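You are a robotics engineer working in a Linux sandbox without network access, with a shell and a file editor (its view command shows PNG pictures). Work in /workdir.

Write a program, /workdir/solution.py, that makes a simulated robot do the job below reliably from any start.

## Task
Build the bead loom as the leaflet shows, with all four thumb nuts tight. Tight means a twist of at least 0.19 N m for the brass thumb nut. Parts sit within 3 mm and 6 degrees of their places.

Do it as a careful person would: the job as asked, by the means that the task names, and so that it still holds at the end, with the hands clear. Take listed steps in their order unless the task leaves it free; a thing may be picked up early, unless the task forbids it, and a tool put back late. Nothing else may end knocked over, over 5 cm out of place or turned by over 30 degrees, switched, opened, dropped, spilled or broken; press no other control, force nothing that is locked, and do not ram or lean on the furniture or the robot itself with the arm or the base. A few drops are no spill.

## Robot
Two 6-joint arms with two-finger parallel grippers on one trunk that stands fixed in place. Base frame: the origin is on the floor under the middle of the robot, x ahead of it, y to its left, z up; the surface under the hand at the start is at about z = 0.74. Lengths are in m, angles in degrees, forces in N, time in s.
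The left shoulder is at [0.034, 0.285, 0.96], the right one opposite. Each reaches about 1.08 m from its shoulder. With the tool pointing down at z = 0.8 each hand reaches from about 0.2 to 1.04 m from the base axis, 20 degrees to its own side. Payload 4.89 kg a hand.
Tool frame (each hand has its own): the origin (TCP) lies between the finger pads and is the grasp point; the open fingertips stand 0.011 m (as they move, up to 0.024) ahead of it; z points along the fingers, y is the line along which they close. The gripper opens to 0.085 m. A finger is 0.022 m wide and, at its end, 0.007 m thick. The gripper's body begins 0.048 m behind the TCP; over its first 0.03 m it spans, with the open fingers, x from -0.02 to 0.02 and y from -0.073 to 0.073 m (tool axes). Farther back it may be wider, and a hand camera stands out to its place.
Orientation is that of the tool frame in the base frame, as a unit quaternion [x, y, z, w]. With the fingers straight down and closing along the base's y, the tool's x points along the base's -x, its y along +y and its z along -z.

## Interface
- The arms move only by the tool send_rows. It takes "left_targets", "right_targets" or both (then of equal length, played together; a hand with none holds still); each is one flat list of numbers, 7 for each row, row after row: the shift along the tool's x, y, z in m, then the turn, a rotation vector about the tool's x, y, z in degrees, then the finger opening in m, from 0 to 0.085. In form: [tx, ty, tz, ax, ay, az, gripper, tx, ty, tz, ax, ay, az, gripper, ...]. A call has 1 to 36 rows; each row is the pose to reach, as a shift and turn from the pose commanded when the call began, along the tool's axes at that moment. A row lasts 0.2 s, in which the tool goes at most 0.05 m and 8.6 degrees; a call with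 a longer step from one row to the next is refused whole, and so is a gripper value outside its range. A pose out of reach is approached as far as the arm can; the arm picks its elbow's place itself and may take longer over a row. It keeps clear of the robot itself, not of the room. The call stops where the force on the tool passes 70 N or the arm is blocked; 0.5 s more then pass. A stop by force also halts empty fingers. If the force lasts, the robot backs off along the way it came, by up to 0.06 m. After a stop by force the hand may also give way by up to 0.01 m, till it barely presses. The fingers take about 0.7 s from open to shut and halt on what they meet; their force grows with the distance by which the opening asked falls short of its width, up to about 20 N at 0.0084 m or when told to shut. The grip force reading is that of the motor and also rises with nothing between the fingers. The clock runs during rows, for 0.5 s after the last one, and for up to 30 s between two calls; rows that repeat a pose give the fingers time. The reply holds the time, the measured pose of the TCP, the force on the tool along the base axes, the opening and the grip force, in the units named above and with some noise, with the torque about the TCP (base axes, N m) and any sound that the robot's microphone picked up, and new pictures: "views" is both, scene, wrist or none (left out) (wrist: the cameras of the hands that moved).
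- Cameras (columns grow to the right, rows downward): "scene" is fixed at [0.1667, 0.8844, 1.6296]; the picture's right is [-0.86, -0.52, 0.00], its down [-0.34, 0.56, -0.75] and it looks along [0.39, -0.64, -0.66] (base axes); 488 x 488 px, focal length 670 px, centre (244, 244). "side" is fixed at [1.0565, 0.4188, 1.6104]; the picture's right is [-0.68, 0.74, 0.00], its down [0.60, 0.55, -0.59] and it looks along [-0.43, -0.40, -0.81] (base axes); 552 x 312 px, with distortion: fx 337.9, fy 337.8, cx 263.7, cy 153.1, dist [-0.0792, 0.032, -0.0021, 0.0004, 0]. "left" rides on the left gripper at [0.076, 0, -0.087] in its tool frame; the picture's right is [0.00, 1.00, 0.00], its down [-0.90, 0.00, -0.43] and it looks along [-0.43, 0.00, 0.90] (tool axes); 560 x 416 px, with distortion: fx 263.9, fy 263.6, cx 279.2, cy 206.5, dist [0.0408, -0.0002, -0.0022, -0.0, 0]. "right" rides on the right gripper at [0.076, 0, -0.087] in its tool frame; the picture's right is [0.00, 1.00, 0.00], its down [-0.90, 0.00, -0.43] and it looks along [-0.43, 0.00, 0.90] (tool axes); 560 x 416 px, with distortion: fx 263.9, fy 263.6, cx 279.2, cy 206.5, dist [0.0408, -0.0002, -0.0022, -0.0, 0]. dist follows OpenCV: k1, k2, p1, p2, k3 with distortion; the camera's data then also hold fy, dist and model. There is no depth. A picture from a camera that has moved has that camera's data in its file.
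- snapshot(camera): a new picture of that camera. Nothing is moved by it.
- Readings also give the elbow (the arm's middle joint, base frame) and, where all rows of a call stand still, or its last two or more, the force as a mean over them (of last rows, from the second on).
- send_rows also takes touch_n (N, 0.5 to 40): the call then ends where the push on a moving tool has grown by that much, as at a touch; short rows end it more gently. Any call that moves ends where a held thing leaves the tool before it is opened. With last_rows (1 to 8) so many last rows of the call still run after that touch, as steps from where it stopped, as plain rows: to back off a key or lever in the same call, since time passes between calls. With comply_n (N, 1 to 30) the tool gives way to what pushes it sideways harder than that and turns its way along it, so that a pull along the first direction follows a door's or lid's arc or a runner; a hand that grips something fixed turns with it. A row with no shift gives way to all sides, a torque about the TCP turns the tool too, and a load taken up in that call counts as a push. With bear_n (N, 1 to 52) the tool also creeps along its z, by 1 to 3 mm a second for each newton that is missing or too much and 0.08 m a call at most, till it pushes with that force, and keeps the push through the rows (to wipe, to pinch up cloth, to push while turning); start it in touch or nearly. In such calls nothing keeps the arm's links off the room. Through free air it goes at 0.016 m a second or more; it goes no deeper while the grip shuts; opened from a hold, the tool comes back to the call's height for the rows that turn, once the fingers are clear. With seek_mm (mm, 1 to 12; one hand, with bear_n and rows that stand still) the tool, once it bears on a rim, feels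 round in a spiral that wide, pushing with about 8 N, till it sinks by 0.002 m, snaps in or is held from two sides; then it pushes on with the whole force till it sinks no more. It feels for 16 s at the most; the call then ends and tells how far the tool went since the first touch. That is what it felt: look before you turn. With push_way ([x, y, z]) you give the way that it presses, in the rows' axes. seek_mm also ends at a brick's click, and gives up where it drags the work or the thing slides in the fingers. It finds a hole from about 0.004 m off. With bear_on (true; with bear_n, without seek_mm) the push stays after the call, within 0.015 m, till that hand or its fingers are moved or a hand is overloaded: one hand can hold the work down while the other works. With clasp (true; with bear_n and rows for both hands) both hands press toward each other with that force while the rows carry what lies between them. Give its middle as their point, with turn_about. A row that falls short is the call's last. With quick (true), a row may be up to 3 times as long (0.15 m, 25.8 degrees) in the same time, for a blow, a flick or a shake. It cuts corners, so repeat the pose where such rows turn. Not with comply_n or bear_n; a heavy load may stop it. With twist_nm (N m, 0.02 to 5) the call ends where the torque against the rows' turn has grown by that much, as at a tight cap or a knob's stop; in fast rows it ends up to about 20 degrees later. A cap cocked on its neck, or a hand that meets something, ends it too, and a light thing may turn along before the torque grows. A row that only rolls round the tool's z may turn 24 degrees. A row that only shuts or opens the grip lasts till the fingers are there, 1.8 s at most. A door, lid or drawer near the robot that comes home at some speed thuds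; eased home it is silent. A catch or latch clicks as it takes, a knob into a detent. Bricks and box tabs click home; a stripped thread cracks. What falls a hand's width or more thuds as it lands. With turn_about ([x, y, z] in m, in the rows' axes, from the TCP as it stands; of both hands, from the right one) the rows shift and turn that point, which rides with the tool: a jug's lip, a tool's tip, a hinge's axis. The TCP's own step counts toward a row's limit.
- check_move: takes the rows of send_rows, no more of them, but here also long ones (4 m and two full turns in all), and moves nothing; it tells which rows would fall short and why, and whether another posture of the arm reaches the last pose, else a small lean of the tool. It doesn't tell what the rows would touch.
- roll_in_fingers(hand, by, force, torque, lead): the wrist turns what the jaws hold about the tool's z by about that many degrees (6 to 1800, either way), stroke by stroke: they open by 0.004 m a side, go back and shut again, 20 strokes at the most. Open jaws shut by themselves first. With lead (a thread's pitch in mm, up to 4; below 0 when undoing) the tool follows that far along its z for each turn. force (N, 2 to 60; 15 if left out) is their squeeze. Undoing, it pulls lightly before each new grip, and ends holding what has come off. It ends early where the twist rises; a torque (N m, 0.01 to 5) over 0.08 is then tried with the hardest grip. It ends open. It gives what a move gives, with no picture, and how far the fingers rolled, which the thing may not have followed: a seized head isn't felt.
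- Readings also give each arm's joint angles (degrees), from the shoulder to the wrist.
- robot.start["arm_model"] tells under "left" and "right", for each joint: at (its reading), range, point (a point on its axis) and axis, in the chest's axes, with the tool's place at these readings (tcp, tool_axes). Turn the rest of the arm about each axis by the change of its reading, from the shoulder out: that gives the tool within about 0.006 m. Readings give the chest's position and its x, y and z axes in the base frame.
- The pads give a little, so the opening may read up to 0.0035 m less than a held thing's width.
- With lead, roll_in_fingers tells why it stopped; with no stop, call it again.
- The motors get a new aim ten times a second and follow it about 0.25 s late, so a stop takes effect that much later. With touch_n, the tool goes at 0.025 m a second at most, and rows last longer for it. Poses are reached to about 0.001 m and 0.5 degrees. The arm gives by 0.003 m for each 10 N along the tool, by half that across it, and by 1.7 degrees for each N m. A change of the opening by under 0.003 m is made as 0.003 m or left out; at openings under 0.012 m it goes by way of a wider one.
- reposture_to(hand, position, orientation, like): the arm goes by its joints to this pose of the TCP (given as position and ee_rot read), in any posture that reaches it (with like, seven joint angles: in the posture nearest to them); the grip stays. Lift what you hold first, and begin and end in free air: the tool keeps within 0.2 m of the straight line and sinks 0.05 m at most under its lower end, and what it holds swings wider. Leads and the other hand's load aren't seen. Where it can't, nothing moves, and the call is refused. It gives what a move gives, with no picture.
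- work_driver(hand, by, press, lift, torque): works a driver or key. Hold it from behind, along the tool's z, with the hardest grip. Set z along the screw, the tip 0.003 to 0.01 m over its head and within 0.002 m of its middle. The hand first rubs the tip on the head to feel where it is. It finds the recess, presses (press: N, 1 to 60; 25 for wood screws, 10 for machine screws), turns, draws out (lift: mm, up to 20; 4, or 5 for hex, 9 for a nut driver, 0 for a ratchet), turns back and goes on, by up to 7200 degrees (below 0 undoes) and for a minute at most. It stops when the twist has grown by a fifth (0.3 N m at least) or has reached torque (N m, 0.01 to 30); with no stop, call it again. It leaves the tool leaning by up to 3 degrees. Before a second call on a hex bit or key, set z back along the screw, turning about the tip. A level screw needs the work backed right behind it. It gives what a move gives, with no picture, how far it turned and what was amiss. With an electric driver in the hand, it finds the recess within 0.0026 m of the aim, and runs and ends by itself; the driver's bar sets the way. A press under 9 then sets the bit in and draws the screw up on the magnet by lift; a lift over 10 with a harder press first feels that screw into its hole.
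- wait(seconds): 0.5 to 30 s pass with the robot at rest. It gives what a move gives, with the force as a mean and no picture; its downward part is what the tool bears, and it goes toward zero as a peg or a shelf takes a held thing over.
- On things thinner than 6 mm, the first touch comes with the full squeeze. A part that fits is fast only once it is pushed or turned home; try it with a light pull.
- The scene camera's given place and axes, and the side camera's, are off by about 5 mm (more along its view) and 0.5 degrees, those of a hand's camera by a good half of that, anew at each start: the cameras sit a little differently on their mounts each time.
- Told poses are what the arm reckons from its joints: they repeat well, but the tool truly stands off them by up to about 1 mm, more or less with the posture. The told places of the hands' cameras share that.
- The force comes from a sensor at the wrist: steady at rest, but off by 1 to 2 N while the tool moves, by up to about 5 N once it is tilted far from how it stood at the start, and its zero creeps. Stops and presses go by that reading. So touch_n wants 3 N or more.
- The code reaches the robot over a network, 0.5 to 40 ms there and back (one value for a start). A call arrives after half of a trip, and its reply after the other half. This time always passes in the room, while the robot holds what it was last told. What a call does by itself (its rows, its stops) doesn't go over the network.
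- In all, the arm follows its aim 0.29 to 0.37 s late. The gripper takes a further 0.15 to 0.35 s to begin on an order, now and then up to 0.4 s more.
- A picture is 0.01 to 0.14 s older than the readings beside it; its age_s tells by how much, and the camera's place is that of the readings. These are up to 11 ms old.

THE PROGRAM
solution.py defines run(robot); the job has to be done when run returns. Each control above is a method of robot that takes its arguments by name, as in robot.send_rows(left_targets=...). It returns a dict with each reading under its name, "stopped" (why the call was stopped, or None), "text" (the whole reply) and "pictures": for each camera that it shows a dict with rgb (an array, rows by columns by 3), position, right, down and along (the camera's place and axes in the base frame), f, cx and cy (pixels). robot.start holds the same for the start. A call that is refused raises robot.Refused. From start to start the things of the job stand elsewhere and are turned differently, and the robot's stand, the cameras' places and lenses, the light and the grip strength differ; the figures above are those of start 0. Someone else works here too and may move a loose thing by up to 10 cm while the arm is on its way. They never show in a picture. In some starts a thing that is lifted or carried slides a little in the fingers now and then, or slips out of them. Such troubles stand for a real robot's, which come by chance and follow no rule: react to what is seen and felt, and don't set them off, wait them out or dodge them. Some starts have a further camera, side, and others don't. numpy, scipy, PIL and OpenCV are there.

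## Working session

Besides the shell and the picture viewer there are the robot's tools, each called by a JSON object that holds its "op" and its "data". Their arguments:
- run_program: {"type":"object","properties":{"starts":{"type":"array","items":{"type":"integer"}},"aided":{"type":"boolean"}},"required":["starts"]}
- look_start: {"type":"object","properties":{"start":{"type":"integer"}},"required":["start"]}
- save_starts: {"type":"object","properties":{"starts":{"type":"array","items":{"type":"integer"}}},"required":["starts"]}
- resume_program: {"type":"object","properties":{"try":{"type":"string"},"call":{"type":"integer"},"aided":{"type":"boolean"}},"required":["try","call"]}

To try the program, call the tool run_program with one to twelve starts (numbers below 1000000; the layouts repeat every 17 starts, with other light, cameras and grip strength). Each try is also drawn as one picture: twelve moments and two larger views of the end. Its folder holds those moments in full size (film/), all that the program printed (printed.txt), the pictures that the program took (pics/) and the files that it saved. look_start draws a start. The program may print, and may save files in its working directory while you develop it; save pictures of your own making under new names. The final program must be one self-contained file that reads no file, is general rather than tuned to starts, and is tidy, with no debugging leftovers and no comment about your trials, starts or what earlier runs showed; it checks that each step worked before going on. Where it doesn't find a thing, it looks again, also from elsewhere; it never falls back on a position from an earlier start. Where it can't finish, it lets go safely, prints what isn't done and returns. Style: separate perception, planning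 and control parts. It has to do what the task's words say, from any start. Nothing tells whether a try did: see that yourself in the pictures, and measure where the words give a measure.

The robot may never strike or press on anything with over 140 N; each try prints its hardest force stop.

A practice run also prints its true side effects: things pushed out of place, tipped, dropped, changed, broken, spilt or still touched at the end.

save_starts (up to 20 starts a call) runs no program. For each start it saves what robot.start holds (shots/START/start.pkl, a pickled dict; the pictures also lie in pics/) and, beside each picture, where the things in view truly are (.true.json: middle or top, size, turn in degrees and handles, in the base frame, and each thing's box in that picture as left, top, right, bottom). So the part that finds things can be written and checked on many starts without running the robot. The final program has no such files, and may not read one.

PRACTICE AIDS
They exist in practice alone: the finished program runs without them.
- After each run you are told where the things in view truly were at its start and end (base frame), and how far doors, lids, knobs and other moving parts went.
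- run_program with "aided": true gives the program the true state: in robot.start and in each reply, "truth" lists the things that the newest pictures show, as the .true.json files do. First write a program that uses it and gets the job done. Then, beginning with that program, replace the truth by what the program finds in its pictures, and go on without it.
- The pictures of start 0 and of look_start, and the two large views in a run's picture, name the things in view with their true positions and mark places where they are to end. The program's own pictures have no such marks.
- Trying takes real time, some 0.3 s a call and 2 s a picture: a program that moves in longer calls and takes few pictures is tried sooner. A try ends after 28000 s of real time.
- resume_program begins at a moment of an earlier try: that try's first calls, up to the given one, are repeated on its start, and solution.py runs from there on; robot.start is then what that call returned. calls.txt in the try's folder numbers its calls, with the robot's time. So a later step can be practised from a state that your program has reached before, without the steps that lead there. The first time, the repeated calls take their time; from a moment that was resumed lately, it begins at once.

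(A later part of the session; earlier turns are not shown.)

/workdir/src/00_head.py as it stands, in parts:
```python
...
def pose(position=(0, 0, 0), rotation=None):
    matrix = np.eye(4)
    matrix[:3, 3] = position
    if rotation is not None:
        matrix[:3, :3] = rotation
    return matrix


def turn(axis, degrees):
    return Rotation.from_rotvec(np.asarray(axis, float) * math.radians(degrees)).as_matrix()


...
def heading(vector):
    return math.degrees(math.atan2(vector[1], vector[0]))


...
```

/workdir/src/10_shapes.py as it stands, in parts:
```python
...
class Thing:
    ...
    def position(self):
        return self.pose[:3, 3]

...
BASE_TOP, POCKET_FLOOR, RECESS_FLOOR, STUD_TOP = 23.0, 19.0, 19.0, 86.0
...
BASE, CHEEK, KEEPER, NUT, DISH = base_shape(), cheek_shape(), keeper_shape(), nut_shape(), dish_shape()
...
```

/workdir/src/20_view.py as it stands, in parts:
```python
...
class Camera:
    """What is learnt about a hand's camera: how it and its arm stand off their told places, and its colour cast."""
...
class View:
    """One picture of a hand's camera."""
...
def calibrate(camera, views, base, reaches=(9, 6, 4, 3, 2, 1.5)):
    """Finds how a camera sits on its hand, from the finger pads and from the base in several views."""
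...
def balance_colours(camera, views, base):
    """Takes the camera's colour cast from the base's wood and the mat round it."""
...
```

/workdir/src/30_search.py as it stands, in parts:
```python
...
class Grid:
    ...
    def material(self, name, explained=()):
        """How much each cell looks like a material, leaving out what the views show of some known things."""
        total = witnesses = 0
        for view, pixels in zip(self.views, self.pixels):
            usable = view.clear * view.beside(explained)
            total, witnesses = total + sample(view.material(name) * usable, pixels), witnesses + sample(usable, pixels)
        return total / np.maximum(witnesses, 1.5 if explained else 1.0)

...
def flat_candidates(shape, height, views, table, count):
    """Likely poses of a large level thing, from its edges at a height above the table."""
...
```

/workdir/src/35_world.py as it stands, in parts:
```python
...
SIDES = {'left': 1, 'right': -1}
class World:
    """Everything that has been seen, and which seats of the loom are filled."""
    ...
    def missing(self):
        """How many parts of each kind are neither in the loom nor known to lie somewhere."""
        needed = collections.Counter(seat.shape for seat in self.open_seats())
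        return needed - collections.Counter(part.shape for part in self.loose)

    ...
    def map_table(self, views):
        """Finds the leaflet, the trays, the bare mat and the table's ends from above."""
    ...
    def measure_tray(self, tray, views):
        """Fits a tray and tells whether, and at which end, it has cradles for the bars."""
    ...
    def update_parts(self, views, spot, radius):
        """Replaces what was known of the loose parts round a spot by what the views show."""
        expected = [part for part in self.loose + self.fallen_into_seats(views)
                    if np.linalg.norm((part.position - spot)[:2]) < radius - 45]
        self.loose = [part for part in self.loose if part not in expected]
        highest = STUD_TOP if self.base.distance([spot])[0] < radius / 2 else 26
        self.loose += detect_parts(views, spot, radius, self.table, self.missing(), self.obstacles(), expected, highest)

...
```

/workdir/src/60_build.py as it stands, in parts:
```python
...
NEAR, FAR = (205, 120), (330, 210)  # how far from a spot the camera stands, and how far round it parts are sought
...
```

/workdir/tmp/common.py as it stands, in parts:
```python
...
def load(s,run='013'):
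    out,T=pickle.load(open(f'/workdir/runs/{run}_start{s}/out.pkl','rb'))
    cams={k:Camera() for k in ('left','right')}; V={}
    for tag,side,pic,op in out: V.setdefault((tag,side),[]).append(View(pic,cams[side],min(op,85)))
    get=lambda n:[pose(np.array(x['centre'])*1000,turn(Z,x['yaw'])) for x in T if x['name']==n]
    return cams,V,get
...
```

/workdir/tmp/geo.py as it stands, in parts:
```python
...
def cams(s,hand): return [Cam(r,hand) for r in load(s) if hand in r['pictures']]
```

{"op": "run_program", "data": {"starts": [34,35,36,37,38,39,40,41,42,43]}}

```text
start 34: the program ran to its end; ended at 1732 s after 689 calls; force stops 0; side effects: none; picture: runs/026_start34/film.png
truly, at the start (base frame, m): loom base middle [0.734, -0.026, 0.783], turned -95.0 degrees; loom cheek middle [0.616, 0.213, 0.769], turned -77.0 degrees; axle keeper middle [0.595, 0.305, 0.753], turned -77.0 degrees; loom cheek middle [0.672, 0.226, 0.769], turned -77.0 degrees; axle keeper middle [0.651, 0.318, 0.753], turned -77.0 degrees; loom cheek middle [0.729, 0.239, 0.769], turned -77.0 degrees; axle keeper middle [0.708, 0.331, 0.753], turned -77.0 degrees; loom cheek middle [0.785, 0.252, 0.769], turned -77.0 degrees; axle keeper middle [0.764, 0.344, 0.753], turned -77.0 degrees; warp roller middle [0.756, -0.24, 0.762], turned -88.0 degrees; spring bar middle [0.591, -0.448, 0.747], turned -125.0 degrees; warp roller middle [0.758, -0.328, 0.762], turned -88.0 degrees; spring bar middle [0.713, -0.464, 0.747], turned 68.0 degrees; bead dish middle [0.642, -0.349, 0.755], turned 180.0 degrees; brass thumb nut middle [0.616, -0.251, 0.753], turned 92.0 degrees; brass thumb nut middle [0.617, -0.296, 0.753], turned 92.0 degrees
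truly, at the end (base frame, m): loom base middle [0.733, -0.026, 0.783], turned -95.0 degrees; loom cheek middle [0.702, 0.082, 0.782], turned -95.0 degrees; axle keeper middle [0.684, -0.127, 0.807], turned -95.0 degrees; loom cheek middle [0.763, -0.134, 0.782], turned -95.0 degrees; axle keeper middle [0.702, 0.082, 0.807], turned -95.0 degrees; loom cheek middle [0.684, -0.127, 0.782], turned -95.0 degrees; axle keeper middle [0.764, -0.134, 0.807], turned -95.0 degrees; loom cheek middle [0.782, 0.075, 0.782], turned -95.0 degrees; axle keeper middle [0.782, 0.075, 0.807], turned -95.0 degrees; warp roller middle [0.723, -0.15, 0.796], turned -95.0 degrees; spring bar middle [0.74, 0.059, 0.796], turned -95.0 degrees; warp roller middle [0.743, 0.097, 0.796], turned -95.0 degrees; spring bar middle [0.726, -0.112, 0.796], turned 85.0 degrees; bead dish middle [0.734, -0.026, 0.768], turned -95.0 degrees; brass thumb nut middle [0.684, -0.127, 0.822], turned -101.0 degrees; brass thumb nut middle [0.702, 0.082, 0.822], turned -149.0 degrees
The loom is built; its nuts bore 0.31, 0.28, 0.28, 0.27 N m.

start 35: the program ran to its end; ended at 1616 s after 674 calls; force stops 0; side effects: none; picture: runs/026_start35/film.png
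truly, at the start (base frame, m): loom base middle [0.55, -0.069, 0.783], turned -98.0 degrees; loom cheek middle [0.467, 0.168, 0.769], turned -88.0 degrees; axle keeper middle [0.464, 0.262, 0.753], turned -88.0 degrees; loom cheek middle [0.525, 0.17, 0.769], turned -88.0 degrees; axle keeper middle [0.522, 0.264, 0.753], turned -88.0 degrees; loom cheek middle [0.583, 0.172, 0.769], turned -88.0 degrees; axle keeper middle [0.58, 0.266, 0.753], turned -88.0 degrees; loom cheek middle [0.641, 0.174, 0.769], turned -88.0 degrees; axle keeper middle [0.638, 0.268, 0.753], turned -88.0 degrees; warp roller middle [0.647, -0.279, 0.758], turned 95.0 degrees; spring bar middle [0.605, -0.335, 0.757], turned -100.0 degrees; warp roller middle [0.61, -0.386, 0.762], turned -90.0 degrees; spring bar middle [0.659, -0.472, 0.759], turned 178.0 degrees; bead dish middle [0.494, -0.425, 0.755], turned 0.0 degrees; brass thumb nut middle [0.511, -0.494, 0.747], turned -150.0 degrees; brass thumb nut middle [0.611, -0.446, 0.753], turned 117.0 degrees
truly, at the end (base frame, m): loom base middle [0.549, -0.068, 0.783], turned -99.0 degrees; loom cheek middle [0.494, -0.167, 0.782], turned -98.0 degrees; axle keeper middle [0.495, -0.166, 0.807], turned -98.0 degrees; loom cheek middle [0.525, 0.042, 0.782], turned -99.0 degrees; axle keeper middle [0.526, 0.041, 0.807], turned -98.0 degrees; loom cheek middle [0.573, -0.178, 0.782], turned -99.0 degrees; axle keeper middle [0.573, -0.178, 0.807], turned -99.0 degrees; loom cheek middle [0.605, 0.029, 0.782], turned -99.0 degrees; axle keeper middle [0.604, 0.029, 0.807], turned -99.0 degrees; warp roller middle [0.569, 0.054, 0.796], turned 81.0 degrees; spring bar middle [0.562, 0.017, 0.796], turned -99.0 degrees; warp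 roller middle [0.531, -0.191, 0.796], turned -98.0 degrees; spring bar middle [0.537, -0.154, 0.796], turned 82.0 degrees; bead dish middle [0.55, -0.068, 0.768], turned 81.0 degrees; brass thumb nut middle [0.494, -0.166, 0.822], turned -93.0 degrees; brass thumb nut middle [0.573, -0.178, 0.822], turned -177.0 degrees
Trying again: the keeper has moved.
The loom is built; its nuts bore 0.28, 0.26, 0.34, 0.31 N m.

start 36: the program ran to its end; ended at 1765 s after 738 calls; force stops 0; side effects: none; picture: runs/026_start36/film.png
truly, at the start (base frame, m): loom base middle [0.728, -0.069, 0.783], turned -92.0 degrees; loom cheek middle [0.667, 0.21, 0.769], turned -92.0 degrees; axle keeper middle [0.67, 0.304, 0.753], turned -92.0 degrees; loom cheek middle [0.725, 0.208, 0.769], turned -92.0 degrees; axle keeper middle [0.727, 0.302, 0.753], turned -92.0 degrees; loom cheek middle [0.783, 0.206, 0.769], turned -92.0 degrees; axle keeper middle [0.785, 0.3, 0.753], turned -92.0 degrees; loom cheek middle [0.841, 0.205, 0.769], turned -92.0 degrees; axle keeper middle [0.843, 0.299, 0.753], turned -92.0 degrees; warp roller middle [0.79, -0.291, 0.758], turned 90.0 degrees; spring bar middle [0.76, -0.346, 0.762], turned -101.0 degrees; warp roller middle [0.641, -0.537, 0.751], turned -106.0 degrees; spring bar middle [0.739, -0.487, 0.757], turned -7.0 degrees; bead dish middle [0.644, -0.395, 0.755], turned -20.0 degrees; brass thumb nut middle [0.63, -0.283, 0.753], turned 79.0 degrees; brass thumb nut middle [0.744, -0.395, 0.753], turned 145.0 degrees
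truly, at the end (base frame, m): loom base middle [0.727, -0.071, 0.783], turned -92.0 degrees; loom cheek middle [0.763, -0.177, 0.782], turned -92.0 degrees; axle keeper middle [0.683, -0.174, 0.807], turned -92.0 degrees; loom cheek middle [0.683, -0.174, 0.782], turned -92.0 degrees; axle keeper middle [0.763, -0.177, 0.807], turned -92.0 degrees; loom cheek middle [0.771, 0.033, 0.782], turned -93.0 degrees; axle keeper middle [0.772, 0.033, 0.807], turned -92.0 degrees; loom cheek middle [0.691, 0.036, 0.782], turned -92.0 degrees; axle keeper middle [0.691, 0.036, 0.807], turned -92.0 degrees; warp roller middle [0.723, -0.194, 0.796], turned 88.0 degrees; spring bar middle [0.725, -0.157, 0.796], turned -92.0 degrees; warp roller middle [0.732, 0.053, 0.796], turned -92.0 degrees; spring bar middle [0.731, 0.015, 0.796], turned -92.0 degrees; bead dish middle [0.728, -0.07, 0.768], turned 88.0 degrees; brass thumb nut middle [0.683, -0.174, 0.822], turned -166.0 degrees; brass thumb nut middle [0.692, 0.036, 0.822], turned -72.0 degrees
Trying again: the nut has slid too far in the fingers.
Trying again: the nut does not go into its place.
The loom is built; its nuts bore 0.32, 0.28, 0.35, 0.28 N m.

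start 37: the program ran to its end; ended at 2386 s after 713 calls; force stops 0; side effects: none; picture: runs/026_start37/film.png
truly, at the start (base frame, m): loom base middle [0.763, -0.137, 0.783], turned -88.0 degrees; loom cheek middle [0.64, 0.135, 0.769], turned -83.0 degrees; axle keeper middle [0.629, 0.229, 0.753], turned -83.0 degrees; loom cheek middle [0.698, 0.142, 0.769], turned -83.0 degrees; axle keeper middle [0.687, 0.236, 0.753], turned -83.0 degrees; loom cheek middle [0.756, 0.149, 0.769], turned -83.0 degrees; axle keeper middle [0.744, 0.243, 0.753], turned -83.0 degrees; loom cheek middle [0.813, 0.156, 0.769], turned -83.0 degrees; axle keeper middle [0.802, 0.25, 0.753], turned -83.0 degrees; warp roller middle [0.765, -0.341, 0.762], turned -91.0 degrees; spring bar middle [0.764, -0.385, 0.762], turned -91.0 degrees; warp roller middle [0.764, -0.429, 0.762], turned -91.0 degrees; spring bar middle [0.738, -0.482, 0.753], turned 118.0 degrees; bead dish middle [0.647, -0.467, 0.755], turned -1.0 degrees; brass thumb nut middle [0.61, -0.54, 0.747], turned 30.0 degrees; brass thumb nut middle [0.624, -0.391, 0.753], turned 89.0 degrees
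truly, at the end (base frame, m): loom base middle [0.763, -0.137, 0.783], turned -88.0 degrees; loom cheek middle [0.807, -0.241, 0.782], turned -88.0 degrees; axle keeper middle [0.629, 0.229, 0.753], turned -83.0 degrees; loom cheek middle [0.76, -0.158, 0.77], turned -84.0 degrees; axle keeper middle [0.687, 0.236, 0.753], turned -83.0 degrees; loom cheek middle [0.727, -0.243, 0.782], turned -88.0 degrees; axle keeper middle [0.744, 0.243, 0.753], turned -83.0 degrees; loom cheek middle [0.799, -0.03, 0.782], turned -88.0 degrees; axle keeper middle [0.802, 0.25, 0.753], turned -83.0 degrees; warp roller middle [0.765, -0.341, 0.762], turned -91.0 degrees; spring bar middle [0.764, -0.385, 0.762], turned -91.0 degrees; warp roller middle [0.764, -0.429, 0.762], turned -91.0 degrees; spring bar middle [0.738, -0.482, 0.753], turned 118.0 degrees; bead dish middle [0.647, -0.467, 0.755], turned -1.0 degrees; brass thumb nut middle [0.61, -0.54, 0.747], turned 30.0 degrees; brass thumb nut middle [0.624, -0.391, 0.753], turned 89.0 degrees
Trying again: there is no cheek to take where one was seen.
Trying again: there is no cheek to take where one was seen.
Trying again: there is no cheek to take where one was seen.
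Trying again: there is no cheek to take where one was seen.
Trying again: there is no cheek to take where one was seen.
Trying again: the cheek slipped.
Trying again: there is no cheek to take where one was seen.
Trying again: there is no cheek to take where one was seen.
Trying again: there is no cheek to take where one was seen.
Trying again: there is no cheek to take where one was seen.
Trying again: there is no cheek to take where one was seen.
Trying again: the base is not to be seen.
Trying again: there is no cheek to take where one was seen.
Trying again: there is no cheek to take where one was seen.
Trying again: there is no cheek to take where one was seen.
Trying again: there is no cheek to take where one was seen.
Trying again: the base is not to be seen.
Trying again: the base is not to be seen.
Trying again: there is no cheek to take where one was seen.
Trying again: there is no cheek to take where one was seen.
Trying again: there is no cheek to take where one was seen.
Trying again: the base is not to be seen.
Trying again: the base is not to be seen.
Trying again: there is no cheek to take where one was seen.
Not done: 1 x cheek, 1 x dish, 2 x spring bar, 2 x roller, 4 x keeper, 4 x nut.

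start 38: the program ran to its end; ended at 1765 s after 705 calls; force stops 0; side effects: none; picture: runs/026_start38/film.png
truly, at the start (base frame, m): loom base middle [0.798, 0.003, 0.783], turned -95.0 degrees; loom cheek middle [0.69, 0.241, 0.769], turned -90.0 degrees; axle keeper middle [0.691, 0.335, 0.753], turned -90.0 degrees; loom cheek middle [0.748, 0.241, 0.769], turned -90.0 degrees; axle keeper middle [0.749, 0.335, 0.753], turned -90.0 degrees; loom cheek middle [0.806, 0.241, 0.769], turned -90.0 degrees; axle keeper middle [0.807, 0.335, 0.753], turned -90.0 degrees; loom cheek middle [0.864, 0.241, 0.769], turned -90.0 degrees; axle keeper middle [0.865, 0.335, 0.753], turned -90.0 degrees; warp roller middle [0.827, -0.244, 0.762], turned -90.0 degrees; spring bar middle [0.827, -0.288, 0.762], turned -90.0 degrees; warp roller middle [0.827, -0.332, 0.762], turned -90.0 degrees; spring bar middle [0.81, -0.398, 0.757], turned 19.0 degrees; bead dish middle [0.711, -0.371, 0.755], turned 0.0 degrees; brass thumb nut middle [0.682, -0.479, 0.747], turned -157.0 degrees; brass thumb nut middle [0.687, -0.296, 0.753], turned 90.0 degrees
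truly, at the end (base frame, m): loom base middle [0.798, 0.003, 0.783], turned -95.0 degrees; loom cheek middle [0.829, -0.105, 0.782], turned -95.0 degrees; axle keeper middle [0.767, 0.111, 0.807], turned -95.0 degrees; loom cheek middle [0.75, -0.098, 0.782], turned -95.0 degrees; axle keeper middle [0.75, -0.098, 0.807], turned -95.0 degrees; loom cheek middle [0.767, 0.111, 0.782], turned -95.0 degrees; axle keeper middle [0.83, -0.105, 0.807], turned -95.0 degrees; loom cheek middle [0.847, 0.104, 0.782], turned -95.0 degrees; axle keeper middle [0.847, 0.105, 0.807], turned -95.0 degrees; warp roller middle [0.788, -0.121, 0.796], turned -95.0 degrees; spring bar middle [0.792, -0.083, 0.796], turned -95.0 degrees; warp roller middle [0.808, 0.126, 0.796], turned -95.0 degrees; spring bar middle [0.806, 0.089, 0.796], turned -95.0 degrees; bead dish middle [0.799, 0.004, 0.768], turned 85.0 degrees; brass thumb nut middle [0.847, 0.104, 0.822], turned -55.0 degrees; brass thumb nut middle [0.829, -0.105, 0.822], turned -138.0 degrees
Trying again: the nut has moved.
The loom is built; its nuts bore 0.31, 0.26, 0.27, 0.30 N m.

start 39: the program ran to its end; ended at 1855 s after 752 calls; force stops 0; side effects: none; picture: runs/026_start39/film.png
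truly, at the start (base frame, m): loom base middle [0.705, 0.018, 0.783], turned -96.0 degrees; loom cheek middle [0.577, 0.299, 0.769], turned -90.0 degrees; axle keeper middle [0.577, 0.393, 0.753], turned -90.0 degrees; loom cheek middle [0.635, 0.299, 0.769], turned -90.0 degrees; axle keeper middle [0.635, 0.393, 0.753], turned -90.0 degrees; loom cheek middle [0.693, 0.298, 0.769], turned -90.0 degrees; axle keeper middle [0.693, 0.392, 0.753], turned -90.0 degrees; loom cheek middle [0.751, 0.298, 0.769], turned -90.0 degrees; axle keeper middle [0.751, 0.392, 0.753], turned -90.0 degrees; warp roller middle [0.76, -0.198, 0.762], turned -90.0 degrees; spring bar middle [0.76, -0.242, 0.762], turned -90.0 degrees; warp roller middle [0.76, -0.286, 0.762], turned -90.0 degrees; spring bar middle [0.76, -0.33, 0.762], turned -90.0 degrees; bead dish middle [0.665, -0.308, 0.755], turned -88.0 degrees; brass thumb nut middle [0.667, -0.247, 0.753], turned 93.0 degrees; brass thumb nut middle [0.645, -0.387, 0.749], turned 30.0 degrees
truly, at the end (base frame, m): loom base middle [0.705, 0.019, 0.783], turned -97.0 degrees; loom cheek middle [0.678, 0.128, 0.782], turned -97.0 degrees; axle keeper middle [0.678, 0.128, 0.807], turned -97.0 degrees; loom cheek middle [0.654, -0.081, 0.782], turned -97.0 degrees; axle keeper middle [0.654, -0.081, 0.807], turned -97.0 degrees; loom cheek middle [0.757, 0.118, 0.782], turned -97.0 degrees; axle keeper middle [0.757, 0.119, 0.807], turned -96.0 degrees; loom cheek middle [0.733, -0.09, 0.782], turned -97.0 degrees; axle keeper middle [0.733, -0.09, 0.807], turned -97.0 degrees; warp roller middle [0.691, -0.104, 0.796], turned -96.0 degrees; spring bar middle [0.696, -0.067, 0.796], turned -96.0 degrees; warp roller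 middle [0.72, 0.142, 0.796], turned -97.0 degrees; spring bar middle [0.716, 0.104, 0.796], turned -96.0 degrees; bead dish middle [0.706, 0.018, 0.768], turned 84.0 degrees; brass thumb nut middle [0.733, -0.09, 0.822], turned -133.0 degrees; brass thumb nut middle [0.678, 0.128, 0.822], turned -117.0 degrees
Trying again: the dish slipped.
Trying again: the nut has moved.
Trying again: the nut slipped.
The loom is built; its nuts bore 0.38, 0.26, 0.28, 0.29 N m.

start 40: the program ran to its end; ended at 2413 s after 803 calls; force stops 0; side effects: none; picture: runs/026_start40/film.png
truly, at the start (base frame, m): loom base middle [0.652, -0.059, 0.783], turned -97.0 degrees; loom cheek middle [0.543, 0.179, 0.769], turned -89.0 degrees; axle keeper middle [0.542, 0.273, 0.753], turned -89.0 degrees; loom cheek middle [0.601, 0.179, 0.769], turned -89.0 degrees; axle keeper middle [0.6, 0.273, 0.753], turned -89.0 degrees; loom cheek middle [0.659, 0.18, 0.769], turned -89.0 degrees; axle keeper middle [0.658, 0.274, 0.753], turned -89.0 degrees; loom cheek middle [0.717, 0.18, 0.769], turned -89.0 degrees; axle keeper middle [0.716, 0.274, 0.753], turned -89.0 degrees; warp roller middle [0.743, -0.272, 0.763], turned 81.0 degrees; spring bar middle [0.693, -0.342, 0.762], turned -90.0 degrees; warp roller middle [0.704, -0.495, 0.758], turned 16.0 degrees; spring bar middle [0.664, -0.468, 0.759], turned 175.0 degrees; bead dish middle [0.577, -0.425, 0.755], turned 0.0 degrees; brass thumb nut middle [0.579, -0.49, 0.747], turned 162.0 degrees; brass thumb nut middle [0.557, -0.368, 0.753], turned -169.0 degrees
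truly, at the end (base frame, m): loom base middle [0.651, -0.059, 0.783], turned -98.0 degrees; loom cheek middle [0.705, 0.039, 0.782], turned -97.0 degrees; axle keeper middle [0.626, 0.05, 0.807], turned -97.0 degrees; loom cheek middle [0.598, -0.158, 0.782], turned -98.0 degrees; axle keeper middle [0.598, -0.159, 0.807], turned -98.0 degrees; loom cheek middle [0.625, 0.05, 0.782], turned -97.0 degrees; axle keeper middle [0.677, -0.169, 0.807], turned -98.0 degrees; loom cheek middle [0.677, -0.169, 0.782], turned -98.0 degrees; axle keeper middle [0.705, 0.039, 0.807], turned -98.0 degrees; warp roller middle [0.636, -0.182, 0.796], turned 82.0 degrees; spring bar middle [0.641, -0.145, 0.796], turned -98.0 degrees; warp roller middle [0.667, 0.063, 0.796], turned -98.0 degrees; spring bar middle [0.662, 0.026, 0.796], turned 82.0 degrees; bead dish middle [0.652, -0.059, 0.768], turned 82.0 degrees; brass thumb nut middle [0.625, 0.05, 0.822], turned 18.0 degrees; brass thumb nut middle [0.598, -0.158, 0.822], turned -29.0 degrees
Trying again: the cheek slipped.
Trying again: there is no spring bar to take where one was seen.
Trying again: the fingers did not close on the spring bar.
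The loom is built; its nuts bore 0.26, 0.28, 0.26, 0.28 N m.

start 41: the program ran to its end; ended at 1678 s after 697 calls; force stops 0; side effects: none; picture: runs/026_start41/film.png
truly, at the start (base frame, m): loom base middle [0.757, -0.06, 0.783], turned -79.0 degrees; loom cheek middle [0.637, 0.196, 0.769], turned -92.0 degrees; axle keeper middle [0.64, 0.29, 0.753], turned -92.0 degrees; loom cheek middle [0.695, 0.194, 0.769], turned -92.0 degrees; axle keeper middle [0.698, 0.288, 0.753], turned -92.0 degrees; loom cheek middle [0.753, 0.192, 0.769], turned -92.0 degrees; axle keeper middle [0.756, 0.286, 0.753], turned -92.0 degrees; loom cheek middle [0.811, 0.191, 0.769], turned -92.0 degrees; axle keeper middle [0.814, 0.285, 0.753], turned -92.0 degrees; warp roller middle [0.771, -0.294, 0.759], turned 126.0 degrees; spring bar middle [0.753, -0.346, 0.762], turned -92.0 degrees; warp roller middle [0.751, -0.39, 0.762], turned -92.0 degrees; spring bar middle [0.787, -0.51, 0.747], turned 108.0 degrees; bead dish middle [0.634, -0.424, 0.755], turned -2.0 degrees; brass thumb nut middle [0.615, -0.303, 0.753], turned 88.0 degrees; brass thumb nut middle [0.625, -0.486, 0.748], turned -151.0 degrees
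truly, at the end (base frame, m): loom base middle [0.756, -0.061, 0.783], turned -79.0 degrees; loom cheek middle [0.738, -0.171, 0.782], turned -79.0 degrees; axle keeper middle [0.697, 0.035, 0.807], turned -79.0 degrees; loom cheek middle [0.816, -0.156, 0.782], turned -79.0 degrees; axle keeper middle [0.816, -0.156, 0.807], turned -79.0 degrees; loom cheek middle [0.775, 0.05, 0.782], turned -79.0 degrees; axle keeper middle [0.775, 0.051, 0.807], turned -78.0 degrees; loom cheek middle [0.696, 0.035, 0.782], turned -79.0 degrees; axle keeper middle [0.738, -0.172, 0.807], turned -79.0 degrees; warp roller middle [0.732, 0.061, 0.796], turned 101.0 degrees; spring bar middle [0.773, -0.145, 0.796], turned -79.0 degrees; warp roller middle [0.78, -0.182, 0.796], turned -79.0 degrees; spring bar middle [0.739, 0.024, 0.796], turned 101.0 degrees; bead dish middle [0.757, -0.061, 0.768], turned -79.0 degrees; brass thumb nut middle [0.738, -0.172, 0.822], turned -157.0 degrees; brass thumb nut middle [0.696, 0.034, 0.822], turned 60.0 degrees
The loom is built; its nuts bore 0.27, 0.30, 0.27, 0.27 N m.

start 42: the program ran to its end; ended at 6354 s after 868 calls; force stops 0; side effects: none; picture: runs/026_start42/film.png
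truly, at the start (base frame, m): loom base middle [0.768, -0.115, 0.783], turned -73.0 degrees; loom cheek middle [0.617, 0.153, 0.769], turned -96.0 degrees; axle keeper middle [0.628, 0.246, 0.753], turned -96.0 degrees; loom cheek middle [0.675, 0.147, 0.769], turned -96.0 degrees; axle keeper middle [0.685, 0.24, 0.753], turned -96.0 degrees; loom cheek middle [0.732, 0.14, 0.769], turned -96.0 degrees; axle keeper middle [0.743, 0.234, 0.753], turned -96.0 degrees; loom cheek middle [0.79, 0.134, 0.769], turned -96.0 degrees; axle keeper middle [0.8, 0.227, 0.753], turned -96.0 degrees; warp roller middle [0.754, -0.334, 0.762], turned -85.0 degrees; spring bar middle [0.758, -0.378, 0.762], turned -85.0 degrees; warp roller middle [0.762, -0.422, 0.762], turned -85.0 degrees; spring bar middle [0.766, -0.466, 0.762], turned -85.0 degrees; bead dish middle [0.628, -0.463, 0.755], turned 102.0 degrees; brass thumb nut middle [0.616, -0.354, 0.753], turned 95.0 degrees; brass thumb nut middle [0.62, -0.398, 0.753], turned 95.0 degrees
truly, at the end (base frame, m): loom base middle [0.768, -0.115, 0.783], turned -73.0 degrees; loom cheek middle [0.7, -0.026, 0.782], turned -73.0 degrees; axle keeper middle [0.628, 0.246, 0.753], turned -96.0 degrees; loom cheek middle [0.76, -0.228, 0.782], turned -73.0 degrees; axle keeper middle [0.685, 0.24, 0.753], turned -96.0 degrees; loom cheek middle [0.837, -0.204, 0.782], turned -74.0 degrees; axle keeper middle [0.743, 0.234, 0.753], turned -96.0 degrees; loom cheek middle [0.777, -0.003, 0.782], turned -73.0 degrees; axle keeper middle [0.8, 0.227, 0.753], turned -96.0 degrees; warp roller middle [0.754, -0.334, 0.762], turned -85.0 degrees; spring bar middle [0.758, -0.378, 0.762], turned -85.0 degrees; warp roller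 middle [0.762, -0.422, 0.762], turned -85.0 degrees; spring bar middle [0.766, -0.466, 0.762], turned -85.0 degrees; bead dish middle [0.769, -0.116, 0.768], turned 107.0 degrees; brass thumb nut middle [0.616, -0.354, 0.753], turned 95.0 degrees; brass thumb nut middle [0.62, -0.398, 0.753], turned 95.0 degrees
Trying again: there is no spring bar to take where one was seen.
Trying again: there is no spring bar to take where one was seen.
Trying again: there is no spring bar to take where one was seen.
Trying again: there is no spring bar to take where one was seen.
Trying again: there is no spring bar to take where one was seen.
Trying again: there is no spring bar to take where one was seen.
Trying again: there is no spring bar to take where one was seen.
Trying again: there is no spring bar to take where one was seen.
Trying again: there is no spring bar to take where one was seen.
Trying again: there is no spring bar to take where one was seen.
Trying again: there is no spring bar to take where one was seen.
Trying again: there is no spring bar to take where one was seen.
Trying again: there is no spring bar to take where one was seen.
Trying again: there is no spring bar to take where one was seen.
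Trying again: there is no spring bar to take where one was seen.
Trying again: there is no spring bar to take where one was seen.
Trying again: there is no spring bar to take where one was seen.
Trying again: there is no spring bar to take where one was seen.
Not done: 2 x spring bar, 2 x roller, 4 x keeper, 4 x nut.

start 43: the program ran to its end; ended at 1801 s after 741 calls; force stops 0; side effects: none; picture: runs/026_start43/film.png
truly, at the start (base frame, m): loom base middle [0.541, -0.059, 0.783], turned -71.0 degrees; loom cheek middle [0.457, 0.197, 0.769], turned -89.0 degrees; axle keeper middle [0.456, 0.291, 0.753], turned -89.0 degrees; loom cheek middle [0.515, 0.197, 0.769], turned -89.0 degrees; axle keeper middle [0.514, 0.291, 0.753], turned -89.0 degrees; loom cheek middle [0.573, 0.198, 0.769], turned -89.0 degrees; axle keeper middle [0.572, 0.292, 0.753], turned -89.0 degrees; loom cheek middle [0.631, 0.199, 0.769], turned -89.0 degrees; axle keeper middle [0.63, 0.293, 0.753], turned -89.0 degrees; warp roller middle [0.61, -0.298, 0.762], turned -90.0 degrees; spring bar middle [0.61, -0.342, 0.762], turned -90.0 degrees; warp roller middle [0.61, -0.386, 0.762], turned -90.0 degrees; spring bar middle [0.61, -0.508, 0.747], turned 61.0 degrees; bead dish middle [0.506, -0.421, 0.755], turned -4.0 degrees; brass thumb nut middle [0.47, -0.305, 0.753], turned 90.0 degrees; brass thumb nut middle [0.47, -0.35, 0.753], turned 90.0 degrees
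truly, at the end (base frame, m): loom base middle [0.541, -0.059, 0.783], turned -72.0 degrees; loom cheek middle [0.47, 0.028, 0.782], turned -72.0 degrees; axle keeper middle [0.471, 0.028, 0.807], turned -71.0 degrees; loom cheek middle [0.536, -0.171, 0.782], turned -72.0 degrees; axle keeper middle [0.536, -0.171, 0.807], turned -72.0 degrees; loom cheek middle [0.546, 0.053, 0.782], turned -72.0 degrees; axle keeper middle [0.546, 0.053, 0.807], turned -72.0 degrees; loom cheek middle [0.612, -0.146, 0.782], turned -72.0 degrees; axle keeper middle [0.612, -0.147, 0.807], turned -72.0 degrees; warp roller middle [0.58, -0.177, 0.796], turned -72.0 degrees; spring bar middle [0.568, -0.141, 0.796], turned -72.0 degrees; warp roller middle [0.502, 0.059, 0.796], turned -72.0 degrees; spring bar middle [0.514, 0.023, 0.796], turned 108.0 degrees; bead dish middle [0.541, -0.06, 0.768], turned -72.0 degrees; brass thumb nut middle [0.612, -0.146, 0.822], turned -106.0 degrees; brass thumb nut middle [0.536, -0.172, 0.822], turned -146.0 degrees
Trying again: the nut slipped.
Trying again: the nut slipped.
Trying again: the nut slipped.
The loom is built; its nuts bore 0.27, 0.26, 0.26, 0.30 N m.
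```

```bash
cd /workdir
ls runs/026_start42/pics | wc -l; ls runs/026_start42/pics | sed -n '1,60p' | tr '\n' ' '; cat runs/026_start42/pics/003_left.json 2>/dev/null | head -c 900; head -40 runs/026_start42/calls.txt | tr '\n' ';'
```

```text
1432
000_left.json 000_left.png 000_right.json 000_right.png 000_scene.json 000_scene.png 000_side.json 000_side.png 002_left.json 002_left.png 003_left.json 003_left.png 006_right.json 006_right.png 007_right.json 007_right.png 010_left.json 010_left.png 012_left.json 012_left.png 016_left.json 016_left.png 019_right.json 019_right.png 020_right.json 020_right.png 024_right.json 024_right.png 028_right.json 028_right.png 030_right.json 030_right.png 031_right.json 031_right.png 037_left.json 037_left.png 039_left.json 039_left.png 040_left.json 040_left.png 044_right.json 044_right.png 045_right.json 045_right.png 047_right.json 047_right.png 051_right.json 051_right.png 054_right.json 054_right.png 057_right.json 057_right.png 066_right.json 066_right.png 067_right.json 067_right.png 068_right.json 068_right.png 070_right.json 070_right.png {"position": [0.6438, 0.2394, 1.1861], "right": [-0.0016, 1.0, -0.0004], "down": [0.9031, 0.0016, 0.4294], "along": [0.4294, 0.0003, -0.9031], "f": 263.9, "cx": 279.2, "cy": 206.5, "fy": 263.6, "dist": [0.0408, -0.0002, -0.0022, -0.0, 0], "model": "radial", "age_s": 0.023}1 2.1 s send_rows;2 3.7 s send_rows;3 5.8 s send_rows;4 8.5 s send_rows;5 10.3 s send_rows;6 12.4 s send_rows;7 16.4 s send_rows;8 20.4 s send_rows;9 25.1 s send_rows;10 26.0 s send_rows;11 28.0 s send_rows;12 30.9 s send_rows;13 35.3 s send_rows;14 38.7 s send_rows;15 43.4 s send_rows;16 44.2 s send_rows;17 46.1 s send_rows;18 48.9 s send_rows;19 51.1 s send_rows;20 53.1 s send_rows;21 56.8 s send_rows;22 60.5 s send_rows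;23 64.1 s send_rows;24 97.8 s send_rows;25 98.7 s send_rows;26 100.5 s send_rows;27 104.2 s send_rows;28 107.8 s send_rows;29 111.5 s send_rows;30 124.2 s send_rows;31 128.1 s send_rows;32 131.7 s send_rows;33 135.4 s send_rows;34 161.4 s send_rows;35 165.3 s send_rows;36 168.0 s send_rows;37 171.3 s send_rows;38 173.2 s send_rows;39 175.2 s send_rows;40 178.1 s send_rows;
```

```bash
cd /workdir && ls runs/026_start42/pics | grep png | sed -n '5,110p' | tr '\n' ' '; echo; ls runs/026_start37/pics | grep png | sed -n '5,60p' | tr '\n' ' '; python - <<'E'
import cv2,numpy as np
f=lambda r,n:cv2.imread(f'/workdir/runs/{r}/pics/{n}.png')
import os
A=[x[:-4] for x in sorted(os.listdir('/workdir/runs/026_start42/pics')) if x.endswith('png')]
B=[x[:-4] for x in sorted(os.listdir('/workdir/runs/026_start37/pics')) if x.endswith('png')]
cv2.imwrite('tmp/m.png',np.vstack([np.hstack([f('026_start42',A[i]) for i in (15,16)]),np.hstack([f('026_start37',B[i]) for i in (18,21)])]))
E
```

```text
002_left.png 003_left.png 006_right.png 007_right.png 010_left.png 012_left.png 016_left.png 019_right.png 020_right.png 024_right.png 028_right.png 030_right.png 031_right.png 037_left.png 039_left.png 040_left.png 044_right.png 045_right.png 047_right.png 051_right.png 054_right.png 057_right.png 066_right.png 067_right.png 068_right.png 070_right.png 071_right.png 072_right.png 076_right.png 078_right.png 082_right.png 091_right.png 092_right.png 093_right.png 096_left.png 097_left.png 098_left.png 102_left.png 104_left.png 108_left.png 116_left.png 117_left.png 118_left.png 119_left.png 120_left.png 121_left.png 125_left.png 127_left.png 131_left.png 138_left.png 139_left.png 141_left.png 143_right.png 144_right.png 145_right.png 149_right.png 151_right.png 154_right.png 162_right.png 163_right.png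 164_right.png 165_right.png 166_right.png 168_right.png 171_left.png 172_left.png 173_left.png 175_right.png 176_right.png 178_right.png 179_right.png 181_right.png 182_right.png 183_right.png 184_right.png 185_right.png 186_right.png 187_right.png 189_right.png 191_left.png 192_left.png 193_left.png 194_left.png 195_left.png 196_left.png 199_right.png 201_right.png 202_right.png 203_right.png 204_right.png 205_right.png 206_right.png 208_right.png 209_right.png 210_right.png 211_right.png 212_right.png 213_right.png 215_right.png 216_right.png 217_right.png 218_right.png 219_right.png 220_right.png 222_right.png 223_right.png 
002_left.png 003_left.png 006_right.png 007_right.png 010_left.png 012_left.png 016_left.png 019_right.png 020_right.png 024_right.png 028_right.png 030_right.png 031_right.png 037_left.png 039_left.png 040_left.png 042_left.png 044_left.png 045_left.png 047_left.png 048_left.png 050_left.png 051_left.png 053_left.png 054_left.png 056_left.png 057_left.png 059_left.png 060_left.png 061_left.png 063_left.png 064_left.png 066_left.png 067_left.png 068_left.png 070_left.png 071_left.png 072_left.png 074_left.png 075_left.png 076_left.png 078_left.png 079_left.png 080_left.png 082_left.png 083_left.png 084_left.png 085_left.png 087_left.png 088_left.png 090_left.png 091_left.png 092_left.png 093_left.png 095_left.png 096_left.png 
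```

View /workdir/tmp/m.png

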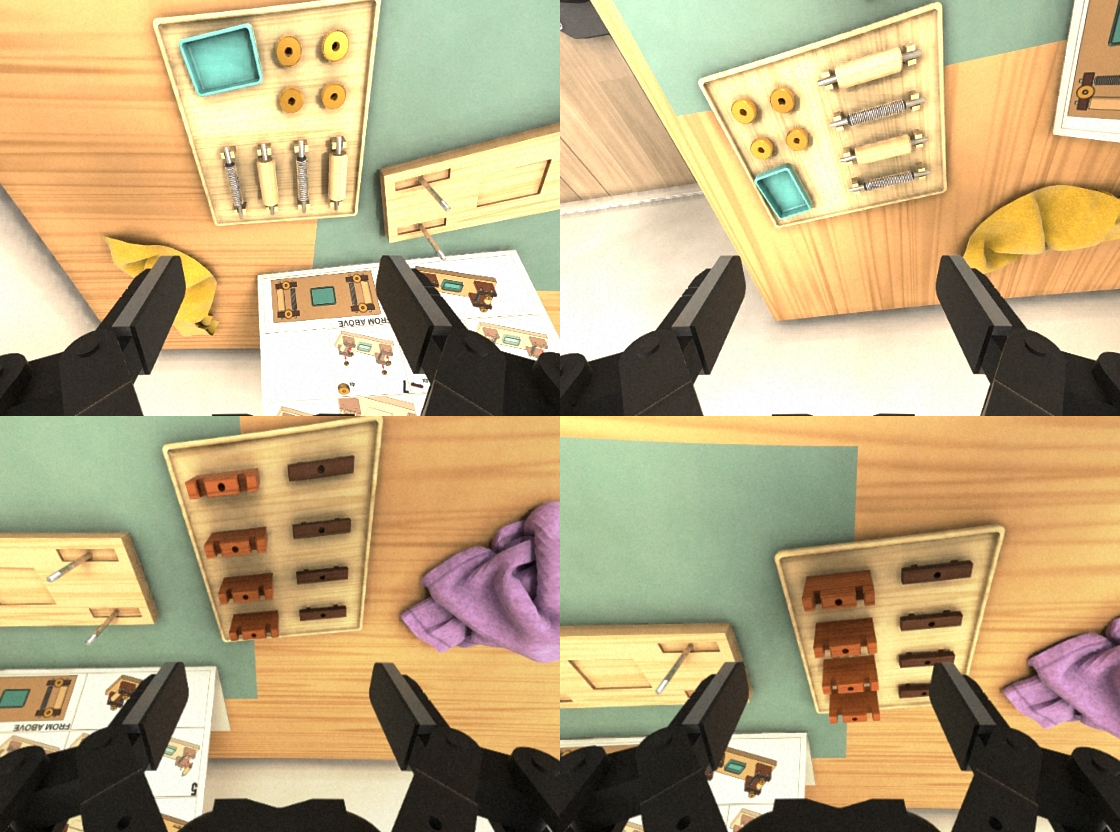

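```bash
cd /workdir && cat > tmp/rp.py <<'E'
exec(open('/workdir/tmp/common.py').read())
import os
class Rep:
    """Redoes the survey of a run from its pictures."""
    def __init__(s,run,parts=True):
        s.run=run; s.F=[f[:-5] for f in sorted(os.listdir(f'/workdir/runs/{run}/pics')) if f.endswith('.json') and not f.startswith('000') and 'true' not in f]
        s.F.sort(key=lambda f:int(f.split('_')[0])); s.cams={k:Camera() for k in SIDES}; w=s.w=World()
        over=[s.view(i) for i in range(4)]; w.map_table(over)
        s.cand=flat_candidates(BASE,BASE_TOP,over,w.table,3); base=w.base=s.cand[0][1]; s.cal={}; s.shares=[]
        for i,side in ((4,'left'),(7,'right')):
            V=s.cal[side]=[s.view(i),s.view(i+1),s.view(i+2,35)]; seen=Thing(BASE,base.pose); s.shares.append(calibrate(s.cams[side],V,seen).share); balance_colours(s.cams[side],V,seen)
            if side=='left': w.table=seen.position[2]; base.pose=pose(seen.position,turn(Z,heading(seen.pose[:3,0])))
            else: s.cams[side].bias=base.position-seen.position
        w.map_table(over); s.over=over; s.tv=[]
        for j,tray in enumerate(sorted(w.trays,key=lambda t:t.position[1])):
            V=[s.view(10+3*j+i) for i in range(3)]; w.measure_tray(tray,V); s.tv.append((tray,V))
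            if parts: w.update_parts(V,tray.position,FAR[1])
    def view(s,i,op=85.0):
        f=s.F[i] if isinstance(i,int) else next(f for f in s.F if int(f.split('_')[0])==int(i))
        p=json.load(open(f'/workdir/runs/{s.run}/pics/{f}.json')); p['rgb']=cv2.imread(f'/workdir/runs/{s.run}/pics/{f}.png')[:,:,::-1].copy()
        v=View(p,s.cams[f.split('_')[1]],op); v.side=f.split('_')[1]; return v
E
cat > tmp/w1.py <<'E'
exec(open('/workdir/tmp/rp.py').read())
run,name,ids=sys.argv[1],sys.argv[2],sys.argv[3].split(',')
r=Rep(run); print(run,[round(c[0],2) for c in r.cand],r.shares,{k:c.cast for k,c in r.cams.items()},'missing',[k.name for k in r.w.missing().elements()])
ims=[]
for i in ids:
    v=r.view(i); ims.append(np.vstack([v.rgb[:,:,::-1],np.dstack([(v.material(name)*255).astype(np.uint8)]*3)]))
cv2.imwrite(f'tmp/m_{run}.png',np.hstack(ims))
E
export OMP_NUM_THREADS=1; (python tmp/w1.py 026_start42 steel 30,182 & python tmp/w1.py 026_start37 'red wood' 39,44; wait)
```

```text
026_start37 [np.float64(0.8), np.float64(0.57), np.float64(0.56)] [np.float64(0.9355194557405887), np.float64(0.9238862108702501)] {'left': array([ 0.06, -0.32], dtype=float32), 'right': array([-0.08, -0.34])} missing ['spring bar', 'spring bar', 'roller']
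026_start42 [np.float64(0.87), np.float64(0.61), np.float64(0.59)] [np.float64(0.9374819728601721), np.float64(0.9439004781956245)] {'left': array([ 0.06, -0.28], dtype=float32), 'right': array([-0.16, -0.23])} missing ['spring bar', 'spring bar', 'roller', 'roller']
```

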